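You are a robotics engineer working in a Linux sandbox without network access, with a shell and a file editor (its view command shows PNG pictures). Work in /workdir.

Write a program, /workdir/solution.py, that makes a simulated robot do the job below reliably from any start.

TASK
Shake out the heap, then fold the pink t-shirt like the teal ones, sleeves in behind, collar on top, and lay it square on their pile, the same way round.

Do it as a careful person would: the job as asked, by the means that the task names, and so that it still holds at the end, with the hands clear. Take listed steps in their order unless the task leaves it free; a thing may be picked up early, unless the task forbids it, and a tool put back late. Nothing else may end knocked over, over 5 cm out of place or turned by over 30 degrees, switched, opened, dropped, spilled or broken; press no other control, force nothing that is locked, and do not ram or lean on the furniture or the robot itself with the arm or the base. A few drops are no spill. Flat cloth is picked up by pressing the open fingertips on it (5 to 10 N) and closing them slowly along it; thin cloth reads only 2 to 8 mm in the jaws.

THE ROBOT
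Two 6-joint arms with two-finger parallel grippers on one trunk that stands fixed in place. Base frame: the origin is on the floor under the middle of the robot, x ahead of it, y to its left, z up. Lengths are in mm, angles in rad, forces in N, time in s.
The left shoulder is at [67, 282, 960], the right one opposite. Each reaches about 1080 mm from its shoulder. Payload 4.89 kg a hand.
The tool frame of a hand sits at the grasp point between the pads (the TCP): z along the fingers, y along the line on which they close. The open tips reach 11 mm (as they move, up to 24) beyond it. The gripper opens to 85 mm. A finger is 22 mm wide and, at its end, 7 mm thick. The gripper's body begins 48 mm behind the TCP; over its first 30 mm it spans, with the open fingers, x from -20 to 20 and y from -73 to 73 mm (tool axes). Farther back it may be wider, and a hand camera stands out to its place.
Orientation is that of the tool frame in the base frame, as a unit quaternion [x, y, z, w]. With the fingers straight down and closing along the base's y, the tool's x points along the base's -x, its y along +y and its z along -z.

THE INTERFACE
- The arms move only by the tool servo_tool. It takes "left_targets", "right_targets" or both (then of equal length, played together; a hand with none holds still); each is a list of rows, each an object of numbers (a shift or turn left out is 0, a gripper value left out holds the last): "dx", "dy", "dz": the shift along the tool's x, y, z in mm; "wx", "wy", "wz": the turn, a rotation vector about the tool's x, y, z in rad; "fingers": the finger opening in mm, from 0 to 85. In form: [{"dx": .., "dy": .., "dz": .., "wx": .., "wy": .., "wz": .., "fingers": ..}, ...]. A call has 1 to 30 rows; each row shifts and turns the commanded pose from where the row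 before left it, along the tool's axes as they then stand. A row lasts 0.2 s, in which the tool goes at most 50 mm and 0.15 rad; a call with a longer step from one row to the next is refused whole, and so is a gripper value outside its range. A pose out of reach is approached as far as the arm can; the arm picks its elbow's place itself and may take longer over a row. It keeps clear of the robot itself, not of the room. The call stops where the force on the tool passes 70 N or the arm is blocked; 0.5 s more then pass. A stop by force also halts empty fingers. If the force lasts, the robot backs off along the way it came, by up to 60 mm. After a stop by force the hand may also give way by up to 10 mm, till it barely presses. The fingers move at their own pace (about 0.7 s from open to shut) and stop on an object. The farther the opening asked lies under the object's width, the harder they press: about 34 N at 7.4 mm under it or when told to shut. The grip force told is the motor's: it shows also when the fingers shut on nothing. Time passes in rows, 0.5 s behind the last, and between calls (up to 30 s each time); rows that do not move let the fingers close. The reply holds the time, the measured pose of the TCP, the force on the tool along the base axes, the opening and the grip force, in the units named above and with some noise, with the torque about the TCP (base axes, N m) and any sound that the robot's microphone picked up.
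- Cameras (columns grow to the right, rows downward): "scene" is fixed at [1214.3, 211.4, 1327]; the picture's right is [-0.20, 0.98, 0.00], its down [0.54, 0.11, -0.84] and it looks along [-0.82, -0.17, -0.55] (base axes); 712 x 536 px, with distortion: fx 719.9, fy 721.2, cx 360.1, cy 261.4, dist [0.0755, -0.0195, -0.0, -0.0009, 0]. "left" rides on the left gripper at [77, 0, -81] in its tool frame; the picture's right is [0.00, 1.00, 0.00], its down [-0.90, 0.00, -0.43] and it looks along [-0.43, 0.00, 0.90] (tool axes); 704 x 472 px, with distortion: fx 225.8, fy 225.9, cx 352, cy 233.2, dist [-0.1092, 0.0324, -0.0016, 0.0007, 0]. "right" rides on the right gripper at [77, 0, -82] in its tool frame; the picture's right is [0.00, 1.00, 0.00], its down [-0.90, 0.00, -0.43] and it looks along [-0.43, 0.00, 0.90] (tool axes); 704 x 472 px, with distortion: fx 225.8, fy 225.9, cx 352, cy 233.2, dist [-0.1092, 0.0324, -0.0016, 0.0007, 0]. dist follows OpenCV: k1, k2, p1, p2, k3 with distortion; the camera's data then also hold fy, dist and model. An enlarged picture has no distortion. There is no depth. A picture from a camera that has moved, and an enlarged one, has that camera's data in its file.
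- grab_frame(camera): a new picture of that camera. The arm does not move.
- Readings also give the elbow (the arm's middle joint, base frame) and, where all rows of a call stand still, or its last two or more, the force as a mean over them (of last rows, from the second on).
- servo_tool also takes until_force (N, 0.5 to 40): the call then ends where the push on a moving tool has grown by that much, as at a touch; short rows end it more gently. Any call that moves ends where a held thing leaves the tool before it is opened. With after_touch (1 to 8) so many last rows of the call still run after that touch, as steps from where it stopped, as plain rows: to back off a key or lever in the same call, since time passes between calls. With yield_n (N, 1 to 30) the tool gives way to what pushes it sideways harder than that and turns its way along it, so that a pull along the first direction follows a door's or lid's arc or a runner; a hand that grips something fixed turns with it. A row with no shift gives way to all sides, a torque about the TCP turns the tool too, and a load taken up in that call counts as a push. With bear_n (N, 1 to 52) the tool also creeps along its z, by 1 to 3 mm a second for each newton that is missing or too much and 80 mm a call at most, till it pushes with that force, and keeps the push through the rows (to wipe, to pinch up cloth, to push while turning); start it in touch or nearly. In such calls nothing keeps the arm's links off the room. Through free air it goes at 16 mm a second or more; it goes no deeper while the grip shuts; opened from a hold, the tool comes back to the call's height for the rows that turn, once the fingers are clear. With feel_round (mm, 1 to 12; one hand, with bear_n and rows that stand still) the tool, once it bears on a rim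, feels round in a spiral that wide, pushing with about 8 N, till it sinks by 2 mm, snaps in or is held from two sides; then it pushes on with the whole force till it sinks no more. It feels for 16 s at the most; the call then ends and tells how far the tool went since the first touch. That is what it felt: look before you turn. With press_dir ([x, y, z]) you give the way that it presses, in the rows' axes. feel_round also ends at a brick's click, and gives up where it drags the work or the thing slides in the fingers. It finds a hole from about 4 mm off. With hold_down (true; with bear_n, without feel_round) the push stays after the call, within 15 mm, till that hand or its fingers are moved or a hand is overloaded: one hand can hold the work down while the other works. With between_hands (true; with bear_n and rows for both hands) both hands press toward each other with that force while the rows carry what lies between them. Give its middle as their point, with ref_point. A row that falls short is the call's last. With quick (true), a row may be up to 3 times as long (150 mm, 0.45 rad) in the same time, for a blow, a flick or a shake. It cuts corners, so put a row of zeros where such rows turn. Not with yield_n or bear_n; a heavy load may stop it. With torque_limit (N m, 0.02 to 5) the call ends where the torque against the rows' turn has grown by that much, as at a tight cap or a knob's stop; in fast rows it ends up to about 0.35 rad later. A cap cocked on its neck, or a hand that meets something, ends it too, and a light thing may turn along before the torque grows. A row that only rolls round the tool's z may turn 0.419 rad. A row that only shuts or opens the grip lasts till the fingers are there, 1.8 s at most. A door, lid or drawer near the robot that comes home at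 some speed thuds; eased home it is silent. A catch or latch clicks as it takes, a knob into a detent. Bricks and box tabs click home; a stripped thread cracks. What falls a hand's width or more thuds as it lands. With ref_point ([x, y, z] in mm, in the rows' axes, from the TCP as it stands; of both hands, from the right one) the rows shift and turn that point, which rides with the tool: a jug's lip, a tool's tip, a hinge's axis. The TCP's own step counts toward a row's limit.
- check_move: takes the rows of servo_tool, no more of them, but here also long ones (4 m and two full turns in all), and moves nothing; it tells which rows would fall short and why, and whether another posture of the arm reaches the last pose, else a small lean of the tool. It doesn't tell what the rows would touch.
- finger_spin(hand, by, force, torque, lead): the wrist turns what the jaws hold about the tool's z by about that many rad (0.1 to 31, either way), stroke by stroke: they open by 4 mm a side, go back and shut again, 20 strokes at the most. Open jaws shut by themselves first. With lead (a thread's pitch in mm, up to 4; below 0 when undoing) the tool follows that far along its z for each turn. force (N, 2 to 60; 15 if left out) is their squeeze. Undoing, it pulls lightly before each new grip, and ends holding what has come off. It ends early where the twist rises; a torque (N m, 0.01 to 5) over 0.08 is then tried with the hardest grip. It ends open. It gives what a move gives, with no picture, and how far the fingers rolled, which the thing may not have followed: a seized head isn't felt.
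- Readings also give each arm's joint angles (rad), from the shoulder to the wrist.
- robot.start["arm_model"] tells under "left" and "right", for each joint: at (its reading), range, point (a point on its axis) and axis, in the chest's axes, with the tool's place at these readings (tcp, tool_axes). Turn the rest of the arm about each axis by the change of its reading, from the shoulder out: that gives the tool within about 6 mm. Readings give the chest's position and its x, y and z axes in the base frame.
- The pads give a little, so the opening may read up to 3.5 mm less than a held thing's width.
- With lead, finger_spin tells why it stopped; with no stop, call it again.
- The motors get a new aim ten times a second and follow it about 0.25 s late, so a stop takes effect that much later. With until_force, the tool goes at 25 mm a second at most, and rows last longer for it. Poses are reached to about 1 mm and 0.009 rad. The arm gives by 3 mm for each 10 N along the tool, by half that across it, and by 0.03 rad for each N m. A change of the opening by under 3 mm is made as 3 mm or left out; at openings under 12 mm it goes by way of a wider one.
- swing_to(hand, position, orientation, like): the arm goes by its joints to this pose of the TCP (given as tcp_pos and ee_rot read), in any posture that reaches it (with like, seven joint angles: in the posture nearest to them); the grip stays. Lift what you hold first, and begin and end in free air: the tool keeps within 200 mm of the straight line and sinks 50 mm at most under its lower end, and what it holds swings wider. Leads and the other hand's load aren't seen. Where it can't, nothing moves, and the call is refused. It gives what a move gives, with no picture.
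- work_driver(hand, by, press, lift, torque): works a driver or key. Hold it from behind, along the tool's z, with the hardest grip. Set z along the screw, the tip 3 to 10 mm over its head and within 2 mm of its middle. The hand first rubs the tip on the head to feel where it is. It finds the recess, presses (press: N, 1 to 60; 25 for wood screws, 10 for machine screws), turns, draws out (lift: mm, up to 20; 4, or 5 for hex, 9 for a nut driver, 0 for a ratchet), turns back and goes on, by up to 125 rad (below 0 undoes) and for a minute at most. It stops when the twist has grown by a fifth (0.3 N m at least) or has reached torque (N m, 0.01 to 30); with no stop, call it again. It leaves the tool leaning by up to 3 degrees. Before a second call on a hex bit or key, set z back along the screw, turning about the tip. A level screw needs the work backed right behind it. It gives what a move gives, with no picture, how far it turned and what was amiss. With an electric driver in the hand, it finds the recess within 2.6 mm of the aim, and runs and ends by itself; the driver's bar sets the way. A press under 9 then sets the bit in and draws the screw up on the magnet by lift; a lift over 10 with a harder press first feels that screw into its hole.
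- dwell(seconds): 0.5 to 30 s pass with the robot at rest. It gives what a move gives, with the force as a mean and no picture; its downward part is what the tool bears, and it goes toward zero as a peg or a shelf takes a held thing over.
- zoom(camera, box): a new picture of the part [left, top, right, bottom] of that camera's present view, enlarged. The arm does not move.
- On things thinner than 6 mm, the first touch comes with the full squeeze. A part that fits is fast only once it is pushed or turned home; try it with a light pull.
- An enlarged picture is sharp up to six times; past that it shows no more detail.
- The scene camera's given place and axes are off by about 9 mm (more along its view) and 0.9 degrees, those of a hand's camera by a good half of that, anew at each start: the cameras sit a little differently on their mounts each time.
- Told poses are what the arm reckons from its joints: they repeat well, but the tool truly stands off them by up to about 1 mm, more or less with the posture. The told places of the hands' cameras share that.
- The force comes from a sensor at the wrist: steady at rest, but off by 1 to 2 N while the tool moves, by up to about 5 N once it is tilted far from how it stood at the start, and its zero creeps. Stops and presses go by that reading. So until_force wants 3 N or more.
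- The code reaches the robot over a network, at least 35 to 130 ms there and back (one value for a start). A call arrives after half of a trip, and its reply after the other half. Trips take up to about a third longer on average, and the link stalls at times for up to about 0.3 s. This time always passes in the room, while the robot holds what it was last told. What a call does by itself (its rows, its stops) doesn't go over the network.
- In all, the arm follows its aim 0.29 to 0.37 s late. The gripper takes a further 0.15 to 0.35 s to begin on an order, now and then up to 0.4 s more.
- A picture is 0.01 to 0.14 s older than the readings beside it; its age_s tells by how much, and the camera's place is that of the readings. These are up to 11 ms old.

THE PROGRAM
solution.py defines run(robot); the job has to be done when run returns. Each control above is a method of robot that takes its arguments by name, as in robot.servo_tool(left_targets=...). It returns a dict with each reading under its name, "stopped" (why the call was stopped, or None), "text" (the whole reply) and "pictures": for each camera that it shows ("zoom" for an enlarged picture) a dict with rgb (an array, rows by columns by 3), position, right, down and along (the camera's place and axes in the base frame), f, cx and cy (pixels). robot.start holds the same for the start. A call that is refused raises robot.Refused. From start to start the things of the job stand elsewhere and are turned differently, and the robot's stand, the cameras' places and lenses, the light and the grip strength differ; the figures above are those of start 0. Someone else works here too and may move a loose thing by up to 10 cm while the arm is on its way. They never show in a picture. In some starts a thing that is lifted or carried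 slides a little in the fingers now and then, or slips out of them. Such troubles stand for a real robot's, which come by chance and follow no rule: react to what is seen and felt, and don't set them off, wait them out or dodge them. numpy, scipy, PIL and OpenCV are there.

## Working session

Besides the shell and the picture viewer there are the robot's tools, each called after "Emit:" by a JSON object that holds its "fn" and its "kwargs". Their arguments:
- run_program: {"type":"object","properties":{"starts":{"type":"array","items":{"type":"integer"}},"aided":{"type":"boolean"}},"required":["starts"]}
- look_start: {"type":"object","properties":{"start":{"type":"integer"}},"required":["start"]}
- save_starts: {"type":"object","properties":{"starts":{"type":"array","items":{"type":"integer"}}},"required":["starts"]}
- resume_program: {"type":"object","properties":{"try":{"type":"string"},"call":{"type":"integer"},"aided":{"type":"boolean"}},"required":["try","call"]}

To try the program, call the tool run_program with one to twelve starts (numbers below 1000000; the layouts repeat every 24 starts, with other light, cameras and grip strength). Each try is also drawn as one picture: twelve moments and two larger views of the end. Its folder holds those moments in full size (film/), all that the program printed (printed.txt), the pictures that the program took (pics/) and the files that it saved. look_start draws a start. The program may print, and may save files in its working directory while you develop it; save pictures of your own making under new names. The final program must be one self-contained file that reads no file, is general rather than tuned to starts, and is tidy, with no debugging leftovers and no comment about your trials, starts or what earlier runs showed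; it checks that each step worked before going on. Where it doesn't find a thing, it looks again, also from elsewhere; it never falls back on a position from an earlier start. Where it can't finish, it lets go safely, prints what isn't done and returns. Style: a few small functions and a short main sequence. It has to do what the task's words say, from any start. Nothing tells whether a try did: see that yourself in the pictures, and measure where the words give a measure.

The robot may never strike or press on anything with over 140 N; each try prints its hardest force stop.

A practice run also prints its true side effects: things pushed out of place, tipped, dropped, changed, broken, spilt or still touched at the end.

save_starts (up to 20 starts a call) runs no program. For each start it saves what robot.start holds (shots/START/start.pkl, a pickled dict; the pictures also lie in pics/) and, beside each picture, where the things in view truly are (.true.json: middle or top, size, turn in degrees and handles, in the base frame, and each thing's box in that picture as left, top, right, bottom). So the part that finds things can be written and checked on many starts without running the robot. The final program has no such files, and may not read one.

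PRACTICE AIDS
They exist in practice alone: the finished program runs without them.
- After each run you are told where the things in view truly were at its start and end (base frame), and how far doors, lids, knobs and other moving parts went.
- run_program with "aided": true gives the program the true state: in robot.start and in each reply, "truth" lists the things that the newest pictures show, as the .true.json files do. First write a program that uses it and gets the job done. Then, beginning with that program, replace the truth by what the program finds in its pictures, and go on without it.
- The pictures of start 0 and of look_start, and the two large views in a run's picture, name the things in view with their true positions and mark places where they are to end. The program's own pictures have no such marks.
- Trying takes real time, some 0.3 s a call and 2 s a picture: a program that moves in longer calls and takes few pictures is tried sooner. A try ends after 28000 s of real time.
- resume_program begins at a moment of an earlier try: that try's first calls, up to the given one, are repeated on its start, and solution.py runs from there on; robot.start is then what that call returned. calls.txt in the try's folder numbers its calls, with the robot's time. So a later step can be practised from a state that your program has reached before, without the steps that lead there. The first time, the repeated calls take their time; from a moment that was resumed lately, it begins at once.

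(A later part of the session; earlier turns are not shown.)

Emit:
{"fn": "run_program", "kwargs": {"starts": [1153,1156,1157,1161,1162,1165,1167,1168,1169,1172,1173,1175]}}

```text
start 1153: the program ran to its end; ended at 196 s after 118 calls; force stops 0; side effects: none; picture: runs/025_start1153/film.png
truly, at the start (base frame, mm): pink t-shirt middle [800.0, 71.0, 773.0], its own corners (two of the hem, then the upper outer ends) [[765.0, 161.0, 746.0], [758.0, 72.0, 742.0], [739.0, -16.0, 742.0], [888.0, 122.0, 741.0]], the middle of its top edge [846.0, -13.0, 755.0], 23% lying open; folded teal t-shirt middle [803.0, 461.0, 779.0], turned 178.0 degrees; folded teal t-shirt middle [797.0, 455.0, 759.0], turned 176.0 degrees
truly, at the end (base frame, mm): pink t-shirt middle [806.0, 472.0, 802.0], its own corners (two of the hem, then the upper outer ends) [[830.0, 382.0, 799.0], [785.0, 375.0, 800.0], [762.0, 475.0, 798.0], [857.0, 478.0, 803.0]], the middle of its top edge [813.0, 380.0, 798.0], 26% lying open; folded teal t-shirt middle [803.0, 461.0, 779.0], turned 178.0 degrees; folded teal t-shirt middle [798.0, 455.0, 759.0], turned 176.0 degrees; laundry board middle [799.0, 455.0, 744.0], turned 177.0 degrees

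start 1156: the program ran to its end; ended at 191 s after 121 calls; force stops 0; side effects: none; picture: runs/025_start1156/film.png
truly, at the start (base frame, mm): pink t-shirt middle [619.0, -5.0, 773.0], its own corners (two of the hem, then the upper outer ends) [[562.0, 71.0, 746.0], [579.0, -16.0, 742.0], [586.0, -106.0, 742.0], [690.0, 68.0, 741.0]], the middle of its top edge [687.0, -73.0, 755.0], 22% lying open; folded teal t-shirt middle [647.0, 456.0, 779.0], turned -176.0 degrees; folded teal t-shirt middle [642.0, 450.0, 759.0], turned -179.0 degrees; laundry board middle [643.0, 449.0, 744.0], turned -178.0 degrees
truly, at the end (base frame, mm): pink t-shirt middle [638.0, 472.0, 802.0], its own corners (two of the hem, then the upper outer ends) [[671.0, 372.0, 800.0], [619.0, 376.0, 806.0], [583.0, 490.0, 798.0], [683.0, 538.0, 800.0]], the middle of its top edge [645.0, 382.0, 796.0], 26% lying open; folded teal t-shirt middle [646.0, 462.0, 779.0], turned -177.0 degrees; folded teal t-shirt middle [642.0, 450.0, 759.0], turned -179.0 degrees; laundry board middle [643.0, 449.0, 744.0], turned -178.0 degrees

start 1157: the program ran to its end; ended at 194 s after 127 calls; force stops 0; side effects: none; picture: runs/025_start1157/film.png
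truly, at the start (base frame, mm): pink t-shirt middle [744.0, 71.0, 773.0], its own corners (two of the hem, then the upper outer ends) [[741.0, 167.0, 746.0], [704.0, 86.0, 742.0], [657.0, 9.0, 742.0], [843.0, 89.0, 741.0]], the middle of its top edge [759.0, -24.0, 755.0], 23% lying open; folded teal t-shirt middle [701.0, 478.0, 779.0], turned -177.0 degrees; folded teal t-shirt middle [696.0, 471.0, 759.0], turned -180.0 degrees; laundry board middle [697.0, 471.0, 744.0], turned -179.0 degrees
truly, at the end (base frame, mm): pink t-shirt middle [701.0, 492.0, 801.0], its own corners (two of the hem, then the upper outer ends) [[744.0, 402.0, 800.0], [661.0, 393.0, 799.0], [689.0, 496.0, 795.0], [782.0, 536.0, 798.0]], the middle of its top edge [704.0, 397.0, 797.0], 30% lying open; folded teal t-shirt middle [701.0, 493.0, 779.0], turned -177.0 degrees; folded teal t-shirt middle [696.0, 472.0, 759.0], turned -180.0 degrees; laundry board middle [697.0, 471.0, 744.0], turned -179.0 degrees

start 1161: the program ran to its end; ended at 180 s after 110 calls; force stops 0; side effects: none; picture: runs/025_start1161/film.png
truly, at the start (base frame, mm): pink t-shirt middle [632.0, -315.0, 773.0], its own corners (two of the hem, then the upper outer ends) [[608.0, -223.0, 746.0], [591.0, -310.0, 742.0], [563.0, -396.0, 742.0], [725.0, -274.0, 741.0]], the middle of its top edge [669.0, -404.0, 755.0], 22% lying open; folded teal t-shirt middle [542.0, 117.0, 779.0], turned -176.0 degrees; folded teal t-shirt middle [537.0, 111.0, 759.0], turned -178.0 degrees; laundry board middle [538.0, 111.0, 744.0], turned -177.0 degrees
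truly, at the end (base frame, mm): pink t-shirt middle [533.0, 135.0, 802.0], its own corners (two of the hem, then the upper outer ends) [[557.0, 41.0, 802.0], [488.0, 44.0, 799.0], [480.0, 176.0, 806.0], [609.0, 178.0, 795.0]], the middle of its top edge [539.0, 42.0, 805.0], 27% lying open; folded teal t-shirt middle [541.0, 117.0, 779.0], turned -176.0 degrees; folded teal t-shirt middle [537.0, 111.0, 759.0], turned -178.0 degrees; laundry board middle [538.0, 111.0, 744.0], turned -177.0 degrees

start 1162: the program ran to its end; ended at 173 s after 109 calls; force stops 0; side effects: none; picture: runs/025_start1162/film.png
truly, at the start (base frame, mm): pink t-shirt middle [680.0, 30.0, 773.0], its own corners (two of the hem, then the upper outer ends) [[683.0, 125.0, 746.0], [641.0, 47.0, 742.0], [589.0, -27.0, 742.0], [780.0, 41.0, 741.0]], the middle of its top edge [689.0, -66.0, 755.0], 22% lying open; folded teal t-shirt middle [635.0, 398.0, 779.0], turned -177.0 degrees; folded teal t-shirt middle [630.0, 391.0, 759.0], turned 180.0 degrees; laundry board middle [631.0, 391.0, 744.0], turned -179.0 degrees
truly, at the end (base frame, mm): pink t-shirt middle [623.0, 414.0, 802.0], its own corners (two of the hem, then the upper outer ends) [[643.0, 315.0, 800.0], [579.0, 320.0, 807.0], [629.0, 429.0, 795.0], [682.0, 443.0, 801.0]], the middle of its top edge [625.0, 324.0, 797.0], 28% lying open; folded teal t-shirt middle [635.0, 398.0, 779.0], turned -177.0 degrees; folded teal t-shirt middle [630.0, 391.0, 759.0], turned 180.0 degrees; laundry board middle [631.0, 391.0, 744.0], turned -179.0 degrees

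start 1165: the program ran to its end; ended at 184 s after 118 calls; force stops 0; side effects: none; picture: runs/025_start1165/film.png
truly, at the start (base frame, mm): pink t-shirt middle [754.0, 69.0, 773.0], its own corners (two of the hem, then the upper outer ends) [[765.0, 164.0, 746.0], [717.0, 90.0, 742.0], [659.0, 20.0, 742.0], [855.0, 72.0, 741.0]], the middle of its top edge [755.0, -27.0, 755.0], 23% lying open; folded teal t-shirt middle [697.0, 472.0, 779.0], turned 172.0 degrees; folded teal t-shirt middle [690.0, 467.0, 759.0], turned 170.0 degrees; laundry board middle [692.0, 466.0, 744.0], turned 171.0 degrees
truly, at the end (base frame, mm): pink t-shirt middle [700.0, 486.0, 802.0], its own corners (two of the hem, then the upper outer ends) [[719.0, 393.0, 799.0], [662.0, 391.0, 800.0], [707.0, 480.0, 803.0], [729.0, 508.0, 800.0]], the middle of its top edge [696.0, 395.0, 796.0], 27% lying open; folded teal t-shirt middle [697.0, 472.0, 779.0], turned 172.0 degrees; folded teal t-shirt middle [691.0, 467.0, 759.0], turned 170.0 degrees; laundry board middle [692.0, 466.0, 744.0], turned 171.0 degrees

start 1167: the program ran to its end; ended at 177 s after 109 calls; force stops 0; side effects: none; picture: runs/025_start1167/film.png
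truly, at the start (base frame, mm): pink t-shirt middle [741.0, -308.0, 773.0], its own corners (two of the hem, then the upper outer ends) [[689.0, -227.0, 746.0], [700.0, -316.0, 742.0], [700.0, -406.0, 742.0], [817.0, -240.0, 741.0]], the middle of its top edge [804.0, -381.0, 755.0], 23% lying open; folded teal t-shirt middle [649.0, 105.0, 779.0], turned 172.0 degrees; folded teal t-shirt middle [643.0, 100.0, 759.0], turned 169.0 degrees; laundry board middle [644.0, 99.0, 744.0], turned 170.0 degrees
truly, at the end (base frame, mm): pink t-shirt middle [653.0, 111.0, 802.0], its own corners (two of the hem, then the upper outer ends) [[680.0, 10.0, 800.0], [621.0, 4.0, 803.0], [594.0, 138.0, 800.0], [722.0, 135.0, 801.0]], the middle of its top edge [645.0, 27.0, 796.0], 28% lying open; folded teal t-shirt middle [649.0, 105.0, 779.0], turned 172.0 degrees; folded teal t-shirt middle [643.0, 100.0, 759.0], turned 169.0 degrees; laundry board middle [644.0, 99.0, 744.0], turned 170.0 degrees

start 1168: the program ran to its end; ended at 168 s after 110 calls; force stops 0; side effects: none; picture: runs/025_start1168/film.png
truly, at the start (base frame, mm): pink t-shirt middle [615.0, -207.0, 773.0], its own corners (two of the hem, then the upper outer ends) [[626.0, -112.0, 746.0], [578.0, -187.0, 742.0], [520.0, -256.0, 742.0], [716.0, -204.0, 741.0]], the middle of its top edge [616.0, -303.0, 755.0], 23% lying open; folded teal t-shirt middle [557.0, 240.0, 779.0], turned 170.0 degrees; folded teal t-shirt middle [551.0, 235.0, 759.0], turned 167.0 degrees; laundry board middle [552.0, 234.0, 744.0], turned 169.0 degrees
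truly, at the end (base frame, mm): pink t-shirt middle [552.0, 251.0, 803.0], its own corners (two of the hem, then the upper outer ends) [[564.0, 145.0, 808.0], [502.0, 152.0, 805.0], [524.0, 298.0, 799.0], [639.0, 261.0, 801.0]], the middle of its top edge [519.0, 174.0, 798.0], 29% lying open; folded teal t-shirt middle [557.0, 240.0, 779.0], turned 170.0 degrees; folded teal t-shirt middle [551.0, 235.0, 759.0], turned 167.0 degrees; laundry board middle [552.0, 234.0, 744.0], turned 169.0 degrees

start 1169: the program ran to its end; ended at 167 s after 110 calls; force stops 0; side effects: none; picture: runs/025_start1169/film.png
truly, at the start (base frame, mm): pink t-shirt middle [473.0, -171.0, 773.0], its own corners (two of the hem, then the upper outer ends) [[526.0, -91.0, 746.0], [449.0, -136.0, 742.0], [367.0, -173.0, 742.0], [565.0, -213.0, 741.0]], the middle of its top edge [431.0, -258.0, 755.0], 23% lying open; folded teal t-shirt middle [736.0, 169.0, 779.0], turned 148.0 degrees; folded teal t-shirt middle [728.0, 166.0, 759.0], turned 145.0 degrees; laundry board middle [729.0, 165.0, 744.0], turned 147.0 degrees
truly, at the end (base frame, mm): pink t-shirt middle [736.0, 181.0, 803.0], its own corners (two of the hem, then the upper outer ends) [[744.0, 81.0, 795.0], [645.0, 120.0, 803.0], [748.0, 179.0, 802.0], [790.0, 159.0, 811.0]], the middle of its top edge [683.0, 117.0, 795.0], 28% lying open; folded teal t-shirt middle [736.0, 169.0, 779.0], turned 148.0 degrees; folded teal t-shirt middle [728.0, 166.0, 759.0], turned 145.0 degrees; laundry board middle [729.0, 165.0, 744.0], turned 147.0 degrees

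start 1172: the program ran to its end; ended at 185 s after 128 calls; force stops 0; side effects: none; picture: runs/025_start1172/film.png
truly, at the start (base frame, mm): pink t-shirt middle [420.0, 11.0, 773.0], its own corners (two of the hem, then the upper outer ends) [[425.0, 106.0, 746.0], [382.0, 28.0, 742.0], [330.0, -45.0, 742.0], [521.0, 21.0, 741.0]], the middle of its top edge [429.0, -85.0, 755.0], 23% lying open; folded teal t-shirt middle [456.0, 429.0, 779.0], turned -178.0 degrees; folded teal t-shirt middle [451.0, 423.0, 759.0], turned 179.0 degrees
truly, at the end (base frame, mm): pink t-shirt middle [451.0, 442.0, 802.0], its own corners (two of the hem, then the upper outer ends) [[483.0, 355.0, 799.0], [408.0, 352.0, 799.0], [402.0, 451.0, 798.0], [497.0, 436.0, 799.0]], the middle of its top edge [450.0, 350.0, 798.0], 27% lying open; folded teal t-shirt middle [456.0, 431.0, 779.0], turned -179.0 degrees; folded teal t-shirt middle [451.0, 423.0, 759.0], turned 179.0 degrees; laundry board middle [452.0, 422.0, 744.0], turned -179.0 degrees

start 1173: the program ran to its end; ended at 181 s after 110 calls; force stops 0; side effects: none; picture: runs/025_start1173/film.png
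truly, at the start (base frame, mm): pink t-shirt middle [736.0, -321.0, 773.0], its own corners (two of the hem, then the upper outer ends) [[741.0, -226.0, 746.0], [698.0, -304.0, 742.0], [646.0, -378.0, 742.0], [837.0, -310.0, 741.0]], the middle of its top edge [745.0, -417.0, 755.0], 22% lying open; folded teal t-shirt middle [641.0, 128.0, 779.0], turned -174.0 degrees; folded teal t-shirt middle [636.0, 121.0, 759.0], turned -177.0 degrees; laundry board middle [638.0, 121.0, 744.0], turned -176.0 degrees
truly, at the end (base frame, mm): pink t-shirt middle [643.0, 139.0, 802.0], its own corners (two of the hem, then the upper outer ends) [[683.0, 53.0, 800.0], [621.0, 45.0, 800.0], [616.0, 130.0, 808.0], [708.0, 156.0, 798.0]], the middle of its top edge [648.0, 49.0, 798.0], 26% lying open; folded teal t-shirt middle [641.0, 129.0, 779.0], turned -174.0 degrees; folded teal t-shirt middle [637.0, 121.0, 759.0], turned -177.0 degrees; laundry board middle [638.0, 121.0, 744.0], turned -176.0 degrees

start 1175: the program ran to its end; ended at 177 s after 114 calls; force stops 0; side effects: none; picture: runs/025_start1175/film.png
truly, at the start (base frame, mm): pink t-shirt middle [685.0, -248.0, 773.0], its own corners (two of the hem, then the upper outer ends) [[673.0, -153.0, 746.0], [644.0, -237.0, 742.0], [605.0, -319.0, 742.0], [782.0, -220.0, 741.0]], the middle of its top edge [709.0, -341.0, 755.0], 23% lying open; folded teal t-shirt middle [608.0, 152.0, 779.0], turned -169.0 degrees; folded teal t-shirt middle [604.0, 144.0, 759.0], turned -171.0 degrees; laundry board middle [605.0, 144.0, 744.0], turned -170.0 degrees
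truly, at the end (base frame, mm): pink t-shirt middle [600.0, 157.0, 803.0], its own corners (two of the hem, then the upper outer ends) [[639.0, 68.0, 798.0], [581.0, 57.0, 800.0], [557.0, 193.0, 808.0], [636.0, 165.0, 807.0]], the middle of its top edge [606.0, 69.0, 796.0], 28% lying open; folded teal t-shirt middle [608.0, 152.0, 779.0], turned -169.0 degrees; folded teal t-shirt middle [604.0, 144.0, 759.0], turned -171.0 degrees; laundry board middle [605.0, 144.0, 744.0], turned -170.0 degrees
```

```bash
cd /workdir; python dev/score.py 025; for f in runs/025_start*; do echo $f $(grep -c . $f/printed.txt) $(grep -E "^(STEP|TROUBLE|DISTURBED|span)" $f/log.txt | sed 's/STEP //' | cut -c1-60 | tr '\n' ';'); done; python dev/looks.py 025 -t placed smooth -c 6 -H 150 -r 1.0 2>&1 | tail -3; cat dev/looks.py | head -40
```

```text
1153 L1  | again 187x171 fill 0.93 out  4 print 122 | placed 186x170 fill 0.94 out  4 print 122 turn  3.9 edges collar  -7 fold  -0 far   3 near  -6 
1156 L4  | again 190x173 fill 0.94 out  2 print 122 | placed 187x167 fill 0.96 out  1 print 121 turn -1.0 edges collar -13 fold   2 far -14 near   2 
1157 L5  | again 197x198 fill 0.93 out  5 print 121 | placed 197x202 fill 0.91 out  9 print 126 turn  1.9 edges collar  -7 fold   8 far  11 near  10 
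1161 L9  | again 194x179 fill 0.93 out  7 print 109 | placed 192x188 fill 0.89 out  9 print 117 turn -3.8 edges collar -10 fold   5 far  -6 near  16 
1162 L10 | again 192x185 fill 0.91 out  9 print 125 | placed 191x195 fill 0.91 out  6 print 129 turn -3.9 edges collar  -6 fold   3 far  -6 near  23 
1165 L13 | again 190x170 fill 0.93 out  5 print 125 | placed 189x173 fill 0.95 out  2 print 126 turn  5.3 edges collar  -6 fold   8 far  -5 near  -0 
1167 L15 | again 194x175 fill 0.94 out  4 print 119 | placed 200x183 fill 0.91 out  8 print 120 turn  4.7 edges collar  12 fold  -5 far   6 near  -3 
1168 L16 | again 186x179 fill 0.95 out  3 print 121 | placed 199x185 fill 0.93 out  3 print 127 turn -0.4 edges collar   1 fold  -1 far  -1 near   6 
1169 L17 | again 192x182 fill 0.90 out  9 print 129 | placed 196x184 fill 0.94 out  2 print 130 turn -2.5 edges collar   1 fold   1 far  -1 near   9 
1172 L20 | again 186x181 fill 0.96 out  0 print 123 | placed 194x180 fill 0.91 out 13 print 129 turn -1.5 edges collar  -5 fold   1 far  -7 near   9 
1173 L21 | again 194x169 fill 0.92 out 10 print 122 | placed 197x175 fill 0.90 out 15 print 126 turn  0.7 edges collar   0 fold  -2 far   3 near  -8 
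1175 L23 | again 182x184 fill 0.92 out  7 print 117 | placed 191x183 fill 0.95 out  2 print 123 turn -2.0 edges collar  -3 fold  -3 far  -4 near  10 
runs/025_start1153 0 shake_out;span 419;spread;span 288;fold_sides;fold_in_half;tuck_in;lay_on_pile;
runs/025_start1156 0 shake_out;span 421;spread;span 267;fold_sides;fold_in_half;tuck_in;lay_on_pile;
runs/025_start1157 0 shake_out;span 423;spread;span 284;fold_sides;fold_in_half;tuck_in;lay_on_pile;
runs/025_start1161 0 shake_out;span 417;spread;span 280;fold_sides;fold_in_half;tuck_in;lay_on_pile;
runs/025_start1162 0 shake_out;span 423;spread;span 284;fold_sides;fold_in_half;tuck_in;lay_on_pile;
runs/025_start1165 0 shake_out;span 413;spread;span 278;fold_sides;fold_in_half;tuck_in;lay_on_pile;
runs/025_start1167 0 shake_out;span 421;spread;span 274;fold_sides;fold_in_half;tuck_in;lay_on_pile;
runs/025_start1168 0 shake_out;span 421;spread;span 278;fold_sides;fold_in_half;tuck_in;lay_on_pile;
runs/025_start1169 0 shake_out;span 438;spread;span 278;fold_sides;fold_in_half;tuck_in;lay_on_pile;
runs/025_start1172 0 shake_out;span 427;spread;span 286;fold_sides;fold_in_half;TROUBLE in carry : the cloth could not be carried all the wa;tuck_in;lay_on_pile;
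runs/025_start1173 0 shake_out;span 429;spread;span 284;fold_sides;fold_in_half;tuck_in;lay_on_pile;
runs/025_start1175 0 shake_out;span 435;spread;span 277;fold_sides;fold_in_half;tuck_in;lay_on_pile;
usage: looks.py [-h] [-t T] [-r R] [-c C] [-H H] n [sel ...]
looks.py: error: argument sel: invalid int value: 'smooth'
import sys,re; sys.path.insert(0,'/workdir/dev')
from cam import *
def view(p,c,z,turn,half=270,res=2.):
    s=np.arange(half,-half,-res); A,B=np.meshgrid(s,s,indexing='ij'); ca,sa=np.cos(turn),np.sin(turn)
    u,v=project(p,np.stack([c[0]+A*ca-B*sa,c[1]+A*sa+B*ca,np.full(A.shape,z)],-1))
    return cv2.remap(p['rgb'],u.astype('f4'),v.astype('f4'),cv2.INTER_AREA)
def looks(d):
    out=[]
    for l in open(d+'/log.txt'):
        if l.startswith('LOOK'):
            t=l.split(); f=glob.glob(f'{d}/p{int(t[2]):03d}_*.pkl')
            if f: out.append((t[1],pk(f[0]),(float(t[4]),float(t[5])),float(t[6]),float(t[7])))
    return out
def var(d):
    v=[l for l in open(d+'/log.txt') if l.startswith('variant')]
    return v[0].strip()[8:] if v else ''
def runs(n): return sorted(glob.glob(f'/workdir/runs/{int(n):03d}_*'),key=lambda s:int(re.findall(r'start(\d+)',s)[0]))
if __name__=='__main__':
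    import argparse; A=argparse.ArgumentParser(); A.add_argument('n'); A.add_argument('sel',nargs='*',type=int); A.add_argument('-t',default=''); A.add_argument('-r',type=float,default=2.); A.add_argument('-c',type=int,default=0); A.add_argument('-H',type=int,default=270); A=A.parse_args(); rows=[]
    for i,d in enumerate(runs(A.n)):
        if A.sel and i not in A.sel: continue
        r=[]
        for tag,p,c,z,turn in looks(d):
            if A.t and tag not in A.t.split(','): continue
            r.append(label(view(p,c,z+2,turn,A.H,A.r),tag+(' '+d.split('start')[1]+' '+var(d) if not r else '')))
        if r: rows.append(r)
    if A.c: grid([im for r in rows for im in r],A.c)
    else:
        m=max(map(len,rows)); grid([im for r in rows for im in r+[rows[0][0]*0]*(m-len(r))],m)
```

```bash
cd /workdir; python dev/looks.py 025 -t smooth,placed -c 6 -H 150 -r 1.0 2>&1 | tail -3
```

```text
(no output)
```

View /tmp/m.png

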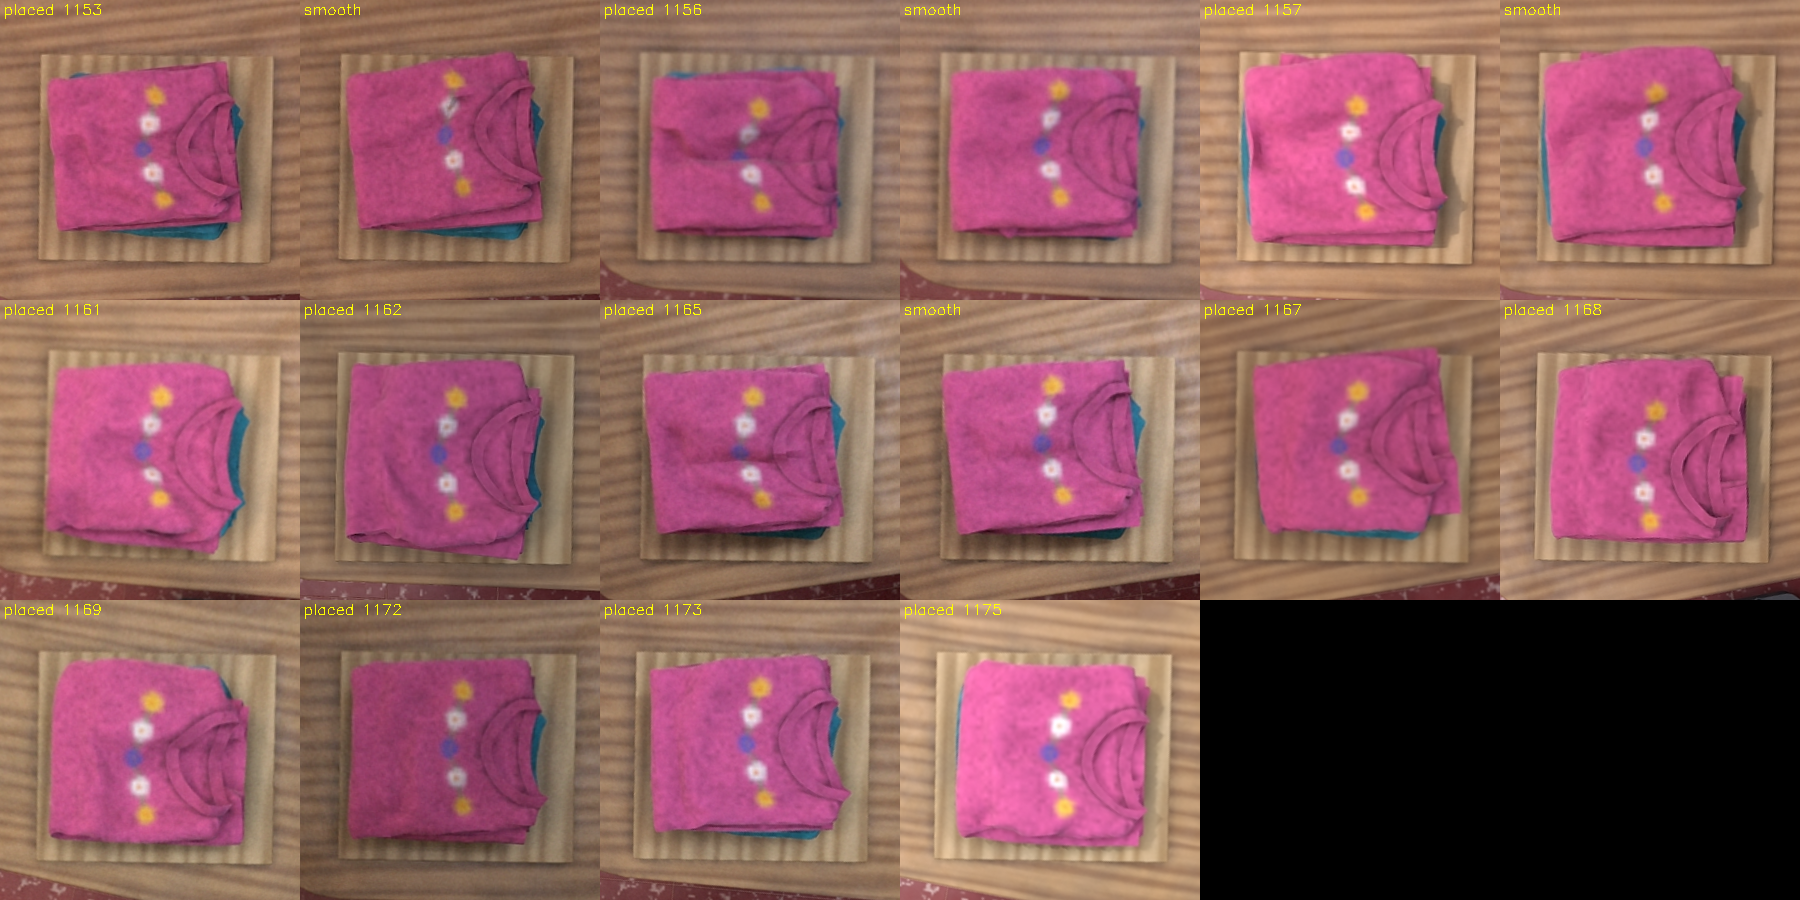

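```bash
cd /workdir; python dev/looks.py 025 2 4 6 9 -t laid,flat,strip,half -H 260 -r 1.8 2>&1 | tail -3
```

```text
(no output)
```

View /tmp/m.png

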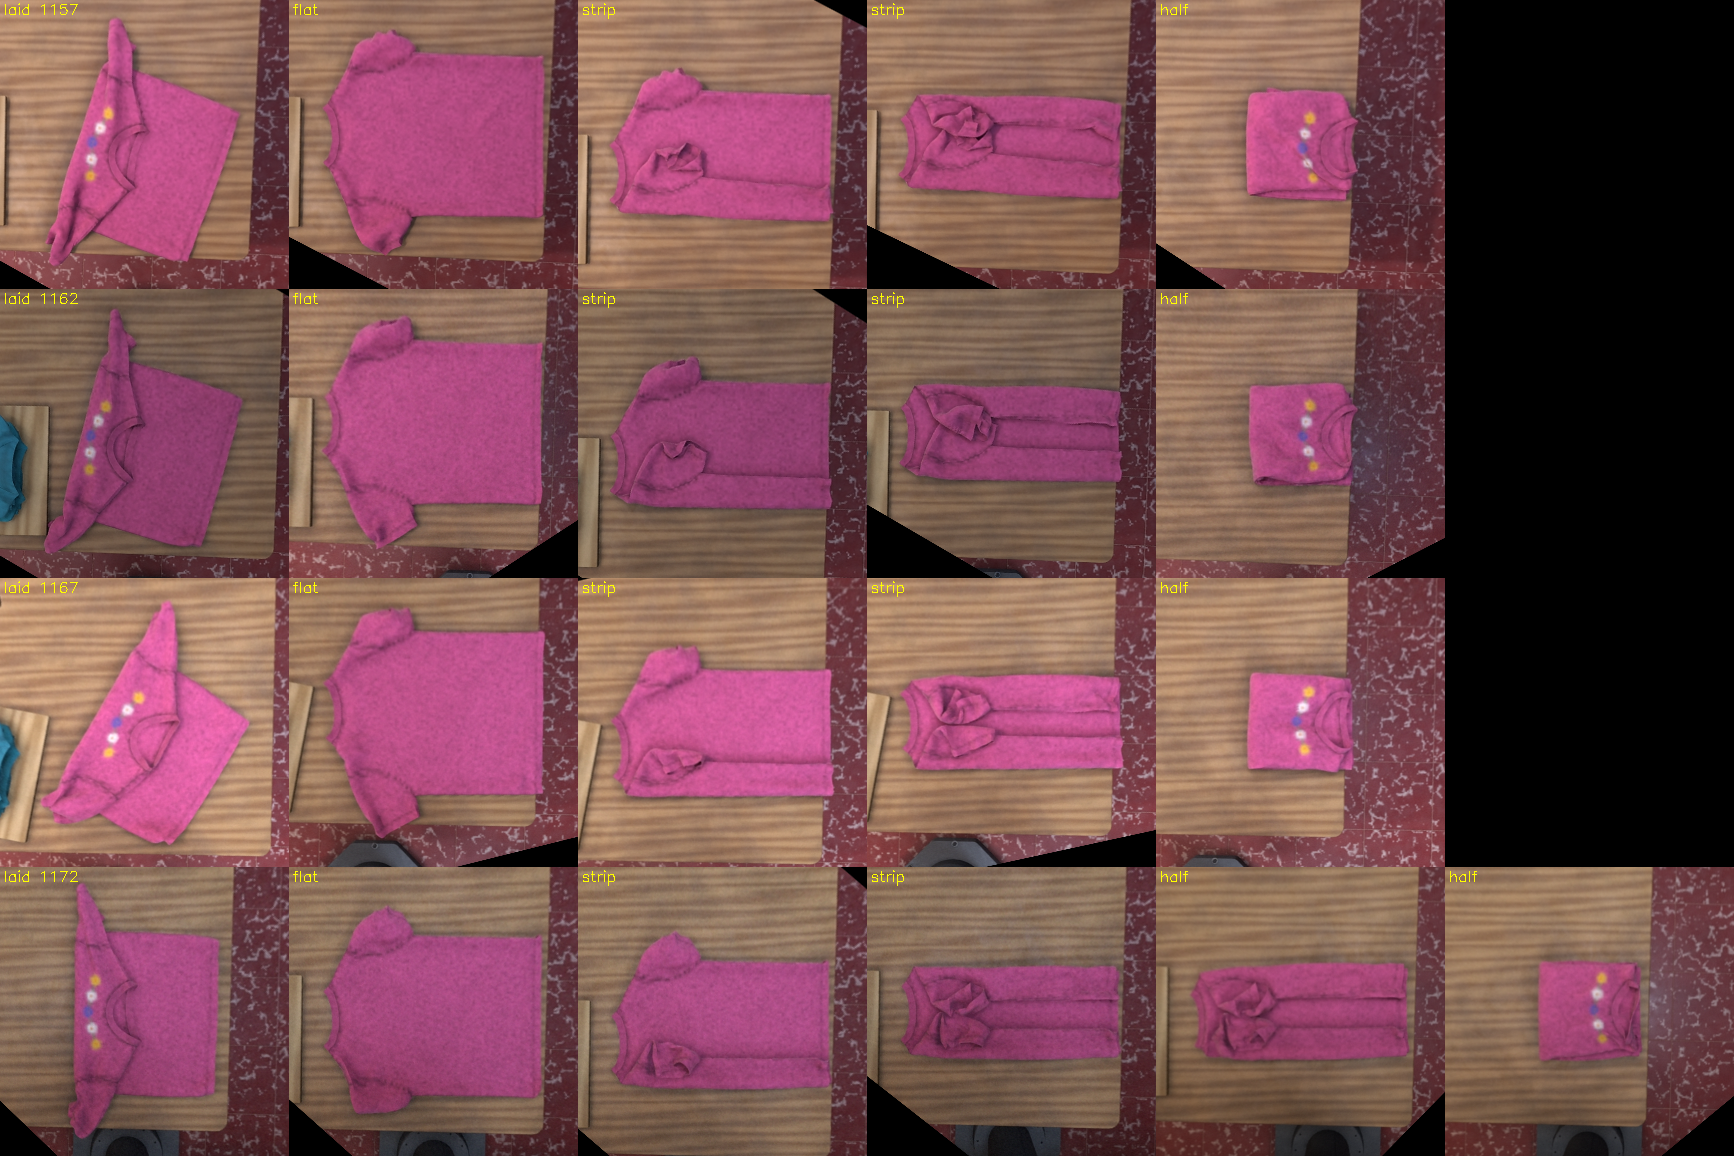

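Emit:
{"fn": "run_program", "kwargs": {"starts": [1152,1154,1155,1158,1159,1160,1163,1164,1166,1170,1171,1174]}}

```text
start 1152: the program ran to its end; ended at 195 s after 128 calls; force stops 0; side effects: none; picture: runs/026_start1152/film.png
truly, at the start (base frame, mm): pink t-shirt middle [718.0, 7.0, 773.0], its own corners (two of the hem, then the upper outer ends) [[632.0, 49.0, 746.0], [686.0, -21.0, 742.0], [733.0, -98.0, 742.0], [748.0, 104.0, 741.0]], the middle of its top edge [809.0, -23.0, 755.0], 23% lying open; folded teal t-shirt middle [474.0, 314.0, 779.0], turned -138.0 degrees; folded teal t-shirt middle [474.0, 306.0, 759.0], turned -140.0 degrees; laundry board middle [475.0, 306.0, 744.0], turned -139.0 degrees
truly, at the end (base frame, mm): pink t-shirt middle [458.0, 319.0, 802.0], its own corners (two of the hem, then the upper outer ends) [[526.0, 289.0, 805.0], [493.0, 223.0, 800.0], [455.0, 316.0, 795.0], [474.0, 356.0, 795.0]], the middle of its top edge [506.0, 240.0, 797.0], 28% lying open; folded teal t-shirt middle [474.0, 314.0, 779.0], turned -138.0 degrees; folded teal t-shirt middle [474.0, 306.0, 759.0], turned -140.0 degrees; laundry board middle [475.0, 306.0, 744.0], turned -139.0 degrees

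start 1154: the program ran to its end; ended at 186 s after 117 calls; force stops 0; side effects: none; picture: runs/026_start1154/film.png
truly, at the start (base frame, mm): pink t-shirt middle [687.0, -231.0, 773.0], its own corners (two of the hem, then the upper outer ends) [[669.0, -137.0, 746.0], [646.0, -224.0, 742.0], [612.0, -307.0, 742.0], [782.0, -198.0, 741.0]], the middle of its top edge [717.0, -323.0, 755.0], 23% lying open; folded teal t-shirt middle [697.0, 137.0, 779.0], turned 174.0 degrees; folded teal t-shirt middle [691.0, 132.0, 759.0], turned 172.0 degrees; laundry board middle [692.0, 131.0, 744.0], turned 173.0 degrees
truly, at the end (base frame, mm): pink t-shirt middle [707.0, 148.0, 803.0], its own corners (two of the hem, then the upper outer ends) [[725.0, 49.0, 800.0], [663.0, 58.0, 798.0], [691.0, 137.0, 794.0], [764.0, 171.0, 808.0]], the middle of its top edge [724.0, 60.0, 804.0], 27% lying open; folded teal t-shirt middle [697.0, 137.0, 779.0], turned 174.0 degrees; folded teal t-shirt middle [691.0, 132.0, 759.0], turned 172.0 degrees; laundry board middle [692.0, 131.0, 744.0], turned 173.0 degrees

start 1155: the program ran to its end; ended at 221 s after 145 calls; force stops 0; side effects: none; picture: runs/026_start1155/film.png
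truly, at the start (base frame, mm): pink t-shirt middle [614.0, 495.0, 773.0], its own corners (two of the hem, then the upper outer ends) [[522.0, 520.0, 746.0], [588.0, 461.0, 742.0], [648.0, 394.0, 742.0], [626.0, 595.0, 741.0]], the middle of its top edge [709.0, 482.0, 755.0], 23% lying open; folded teal t-shirt middle [300.0, 770.0, 779.0], turned -132.0 degrees; folded teal t-shirt middle [301.0, 762.0, 759.0], turned -135.0 degrees; laundry board middle [302.0, 763.0, 744.0], turned -133.0 degrees
truly, at the end (base frame, mm): pink t-shirt middle [279.0, 776.0, 802.0], its own corners (two of the hem, then the upper outer ends) [[354.0, 725.0, 798.0], [330.0, 693.0, 801.0], [204.0, 723.0, 781.0], [270.0, 802.0, 795.0]], the middle of its top edge [348.0, 716.0, 801.0], 29% lying open; folded teal t-shirt middle [300.0, 770.0, 779.0], turned -132.0 degrees; folded teal t-shirt middle [301.0, 762.0, 759.0], turned -135.0 degrees; laundry board middle [302.0, 763.0, 744.0], turned -133.0 degrees

start 1158: the program ran to its end; ended at 177 s after 115 calls; force stops 0; side effects: none; picture: runs/026_start1158/film.png
truly, at the start (base frame, mm): pink t-shirt middle [595.0, -149.0, 773.0], its own corners (two of the hem, then the upper outer ends) [[578.0, -55.0, 746.0], [554.0, -141.0, 742.0], [520.0, -225.0, 742.0], [691.0, -116.0, 741.0]], the middle of its top edge [626.0, -241.0, 755.0], 23% lying open; folded teal t-shirt middle [551.0, 271.0, 779.0], turned -178.0 degrees; folded teal t-shirt middle [546.0, 264.0, 759.0], turned 179.0 degrees; laundry board middle [547.0, 264.0, 744.0], turned -179.0 degrees
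truly, at the end (base frame, mm): pink t-shirt middle [544.0, 277.0, 802.0], its own corners (two of the hem, then the upper outer ends) [[568.0, 187.0, 799.0], [525.0, 181.0, 805.0], [498.0, 276.0, 798.0], [586.0, 275.0, 803.0]], the middle of its top edge [533.0, 188.0, 803.0], 27% lying open; folded teal t-shirt middle [552.0, 271.0, 779.0], turned -178.0 degrees; folded teal t-shirt middle [547.0, 265.0, 759.0], turned 179.0 degrees; laundry board middle [547.0, 264.0, 744.0], turned -179.0 degrees

start 1159: the program ran to its end; ended at 212 s after 135 calls; force stops 1, the hardest at 70 N; side effects: none; picture: runs/026_start1159/film.png
truly, at the start (base frame, mm): pink t-shirt middle [410.0, 272.0, 773.0], its own corners (two of the hem, then the upper outer ends) [[400.0, 367.0, 746.0], [369.0, 284.0, 742.0], [328.0, 203.0, 742.0], [508.0, 297.0, 741.0]], the middle of its top edge [432.0, 178.0, 755.0], 23% lying open; folded teal t-shirt middle [388.0, 658.0, 779.0], turned 176.0 degrees; folded teal t-shirt middle [382.0, 653.0, 759.0], turned 173.0 degrees; laundry board middle [383.0, 652.0, 744.0], turned 175.0 degrees
truly, at the end (base frame, mm): pink t-shirt middle [376.0, 674.0, 802.0], its own corners (two of the hem, then the upper outer ends) [[375.0, 569.0, 800.0], [323.0, 582.0, 802.0], [373.0, 688.0, 796.0], [424.0, 675.0, 805.0]], the middle of its top edge [358.0, 590.0, 796.0], 27% lying open; folded teal t-shirt middle [388.0, 658.0, 779.0], turned 176.0 degrees; folded teal t-shirt middle [382.0, 653.0, 759.0], turned 173.0 degrees; laundry board middle [383.0, 652.0, 744.0], turned 175.0 degrees

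start 1160: the program ran to its end; ended at 202 s after 129 calls; force stops 0; side effects: none; picture: runs/026_start1160/film.png
truly, at the start (base frame, mm): pink t-shirt middle [669.0, 421.0, 773.0], its own corners (two of the hem, then the upper outer ends) [[604.0, 491.0, 746.0], [629.0, 406.0, 742.0], [645.0, 317.0, 742.0], [732.0, 500.0, 741.0]], the middle of its top edge [743.0, 360.0, 755.0], 23% lying open; folded teal t-shirt middle [328.0, 661.0, 779.0], turned -123.0 degrees; folded teal t-shirt middle [330.0, 653.0, 759.0], turned -126.0 degrees; laundry board middle [331.0, 654.0, 744.0], turned -124.0 degrees
truly, at the end (base frame, mm): pink t-shirt middle [307.0, 663.0, 802.0], its own corners (two of the hem, then the upper outer ends) [[389.0, 645.0, 798.0], [367.0, 580.0, 799.0], [268.0, 620.0, 798.0], [316.0, 714.0, 796.0]], the middle of its top edge [383.0, 607.0, 797.0], 28% lying open; folded teal t-shirt middle [324.0, 665.0, 779.0], turned -123.0 degrees; folded teal t-shirt middle [330.0, 654.0, 759.0], turned -126.0 degrees; laundry board middle [331.0, 654.0, 744.0], turned -124.0 degrees

start 1163: the program ran to its end; ended at 206 s after 133 calls; force stops 0; side effects: none; picture: runs/026_start1163/film.png
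truly, at the start (base frame, mm): pink t-shirt middle [454.0, 320.0, 773.0], its own corners (two of the hem, then the upper outer ends) [[426.0, 411.0, 746.0], [412.0, 324.0, 742.0], [387.0, 237.0, 742.0], [545.0, 364.0, 741.0]], the middle of its top edge [494.0, 232.0, 755.0], 23% lying open; folded teal t-shirt middle [450.0, 705.0, 779.0], turned -177.0 degrees; folded teal t-shirt middle [445.0, 698.0, 759.0], turned 180.0 degrees; laundry board middle [446.0, 698.0, 744.0], turned -179.0 degrees
truly, at the end (base frame, mm): pink t-shirt middle [442.0, 724.0, 802.0], its own corners (two of the hem, then the upper outer ends) [[460.0, 645.0, 800.0], [406.0, 624.0, 799.0], [384.0, 731.0, 798.0], [489.0, 756.0, 795.0]], the middle of its top edge [444.0, 632.0, 795.0], 29% lying open; folded teal t-shirt middle [450.0, 705.0, 779.0], turned -177.0 degrees; folded teal t-shirt middle [445.0, 699.0, 759.0], turned 180.0 degrees; laundry board middle [446.0, 698.0, 744.0], turned -179.0 degrees

start 1164: the program ran to its end; ended at 162 s after 109 calls; force stops 0; side effects: none; picture: runs/026_start1164/film.png
truly, at the start (base frame, mm): pink t-shirt middle [625.0, -133.0, 773.0], its own corners (two of the hem, then the upper outer ends) [[635.0, -38.0, 746.0], [587.0, -113.0, 742.0], [531.0, -183.0, 742.0], [726.0, -128.0, 741.0]], the middle of its top edge [627.0, -229.0, 755.0], 22% lying open; folded teal t-shirt middle [642.0, 265.0, 779.0], turned 175.0 degrees; folded teal t-shirt middle [636.0, 259.0, 759.0], turned 172.0 degrees; laundry board middle [637.0, 259.0, 744.0], turned 174.0 degrees
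truly, at the end (base frame, mm): pink t-shirt middle [640.0, 276.0, 802.0], its own corners (two of the hem, then the upper outer ends) [[661.0, 170.0, 801.0], [588.0, 177.0, 801.0], [631.0, 304.0, 795.0], [725.0, 300.0, 795.0]], the middle of its top edge [625.0, 192.0, 795.0], 29% lying open; folded teal t-shirt middle [642.0, 265.0, 779.0], turned 175.0 degrees; folded teal t-shirt middle [636.0, 259.0, 759.0], turned 172.0 degrees; laundry board middle [637.0, 259.0, 744.0], turned 174.0 degrees

start 1166: the program ran to its end; ended at 200 s after 135 calls; force stops 0; side effects: none; picture: runs/026_start1166/film.png
truly, at the start (base frame, mm): pink t-shirt middle [663.0, 39.0, 773.0], its own corners (two of the hem, then the upper outer ends) [[622.0, 126.0, 746.0], [621.0, 37.0, 742.0], [609.0, -52.0, 742.0], [747.0, 95.0, 741.0]], the middle of its top edge [715.0, -42.0, 755.0], 23% lying open; folded teal t-shirt middle [684.0, 434.0, 779.0], turned -179.0 degrees; folded teal t-shirt middle [679.0, 428.0, 759.0], turned 178.0 degrees; laundry board middle [680.0, 428.0, 744.0], turned 180.0 degrees
truly, at the end (base frame, mm): pink t-shirt middle [682.0, 440.0, 802.0], its own corners (two of the hem, then the upper outer ends) [[707.0, 345.0, 798.0], [655.0, 345.0, 801.0], [655.0, 433.0, 801.0], [719.0, 456.0, 803.0]], the middle of its top edge [682.0, 351.0, 796.0], 27% lying open; folded teal t-shirt middle [684.0, 447.0, 779.0], turned -179.0 degrees; folded teal t-shirt middle [679.0, 428.0, 759.0], turned 178.0 degrees; laundry board middle [680.0, 428.0, 744.0], turned 180.0 degrees

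start 1170: the program ran to its end; ended at 224 s after 135 calls; force stops 0; side effects: none; picture: runs/026_start1170/film.png
truly, at the start (base frame, mm): pink t-shirt middle [843.0, 124.0, 773.0], its own corners (two of the hem, then the upper outer ends) [[809.0, 214.0, 746.0], [801.0, 125.0, 742.0], [782.0, 37.0, 742.0], [931.0, 174.0, 741.0]], the middle of its top edge [888.0, 40.0, 755.0], 22% lying open
truly, at the end (base frame, mm): pink t-shirt middle [810.0, 582.0, 803.0], its own corners (two of the hem, then the upper outer ends) [[826.0, 493.0, 811.0], [776.0, 483.0, 800.0], [753.0, 588.0, 805.0], [861.0, 560.0, 814.0]], the middle of its top edge [813.0, 501.0, 814.0], 29% lying open; folded teal t-shirt middle [809.0, 571.0, 779.0], turned 177.0 degrees; folded teal t-shirt middle [803.0, 565.0, 759.0], turned 174.0 degrees; laundry board middle [804.0, 565.0, 744.0], turned 176.0 degrees

start 1171: the program ran to its end; ended at 195 s after 121 calls; force stops 0; side effects: none; picture: runs/026_start1171/film.png
truly, at the start (base frame, mm): pink t-shirt middle [587.0, 67.0, 773.0], its own corners (two of the hem, then the upper outer ends) [[561.0, 159.0, 746.0], [545.0, 71.0, 742.0], [518.0, -14.0, 742.0], [679.0, 109.0, 741.0]], the middle of its top edge [624.0, -21.0, 755.0], 23% lying open; folded teal t-shirt middle [607.0, 459.0, 779.0], turned 174.0 degrees; folded teal t-shirt middle [601.0, 454.0, 759.0], turned 171.0 degrees; laundry board middle [602.0, 453.0, 744.0], turned 172.0 degrees
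truly, at the end (base frame, mm): pink t-shirt middle [604.0, 469.0, 802.0], its own corners (two of the hem, then the upper outer ends) [[619.0, 363.0, 798.0], [553.0, 374.0, 797.0], [602.0, 491.0, 794.0], [663.0, 484.0, 800.0]], the middle of its top edge [583.0, 389.0, 796.0], 28% lying open; folded teal t-shirt middle [609.0, 468.0, 779.0], turned 173.0 degrees; folded teal t-shirt middle [601.0, 454.0, 759.0], turned 171.0 degrees; laundry board middle [602.0, 453.0, 744.0], turned 172.0 degrees

start 1174: the program ran to its end; ended at 226 s after 135 calls; force stops 1, the hardest at 70 N; side effects: none; picture: runs/026_start1174/film.png
truly, at the start (base frame, mm): pink t-shirt middle [607.0, 192.0, 773.0], its own corners (two of the hem, then the upper outer ends) [[600.0, 287.0, 746.0], [567.0, 204.0, 742.0], [525.0, 125.0, 742.0], [706.0, 216.0, 741.0]], the middle of its top edge [628.0, 98.0, 755.0], 23% lying open; folded teal t-shirt middle [658.0, 634.0, 779.0], turned 171.0 degrees; folded teal t-shirt middle [651.0, 629.0, 759.0], turned 169.0 degrees
truly, at the end (base frame, mm): pink t-shirt middle [660.0, 646.0, 802.0], its own corners (two of the hem, then the upper outer ends) [[677.0, 551.0, 802.0], [597.0, 548.0, 804.0], [612.0, 637.0, 803.0], [711.0, 706.0, 800.0]], the middle of its top edge [666.0, 563.0, 797.0], 29% lying open; folded teal t-shirt middle [658.0, 634.0, 779.0], turned 171.0 degrees; folded teal t-shirt middle [651.0, 629.0, 759.0], turned 169.0 degrees; laundry board middle [653.0, 628.0, 744.0], turned 170.0 degrees
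```

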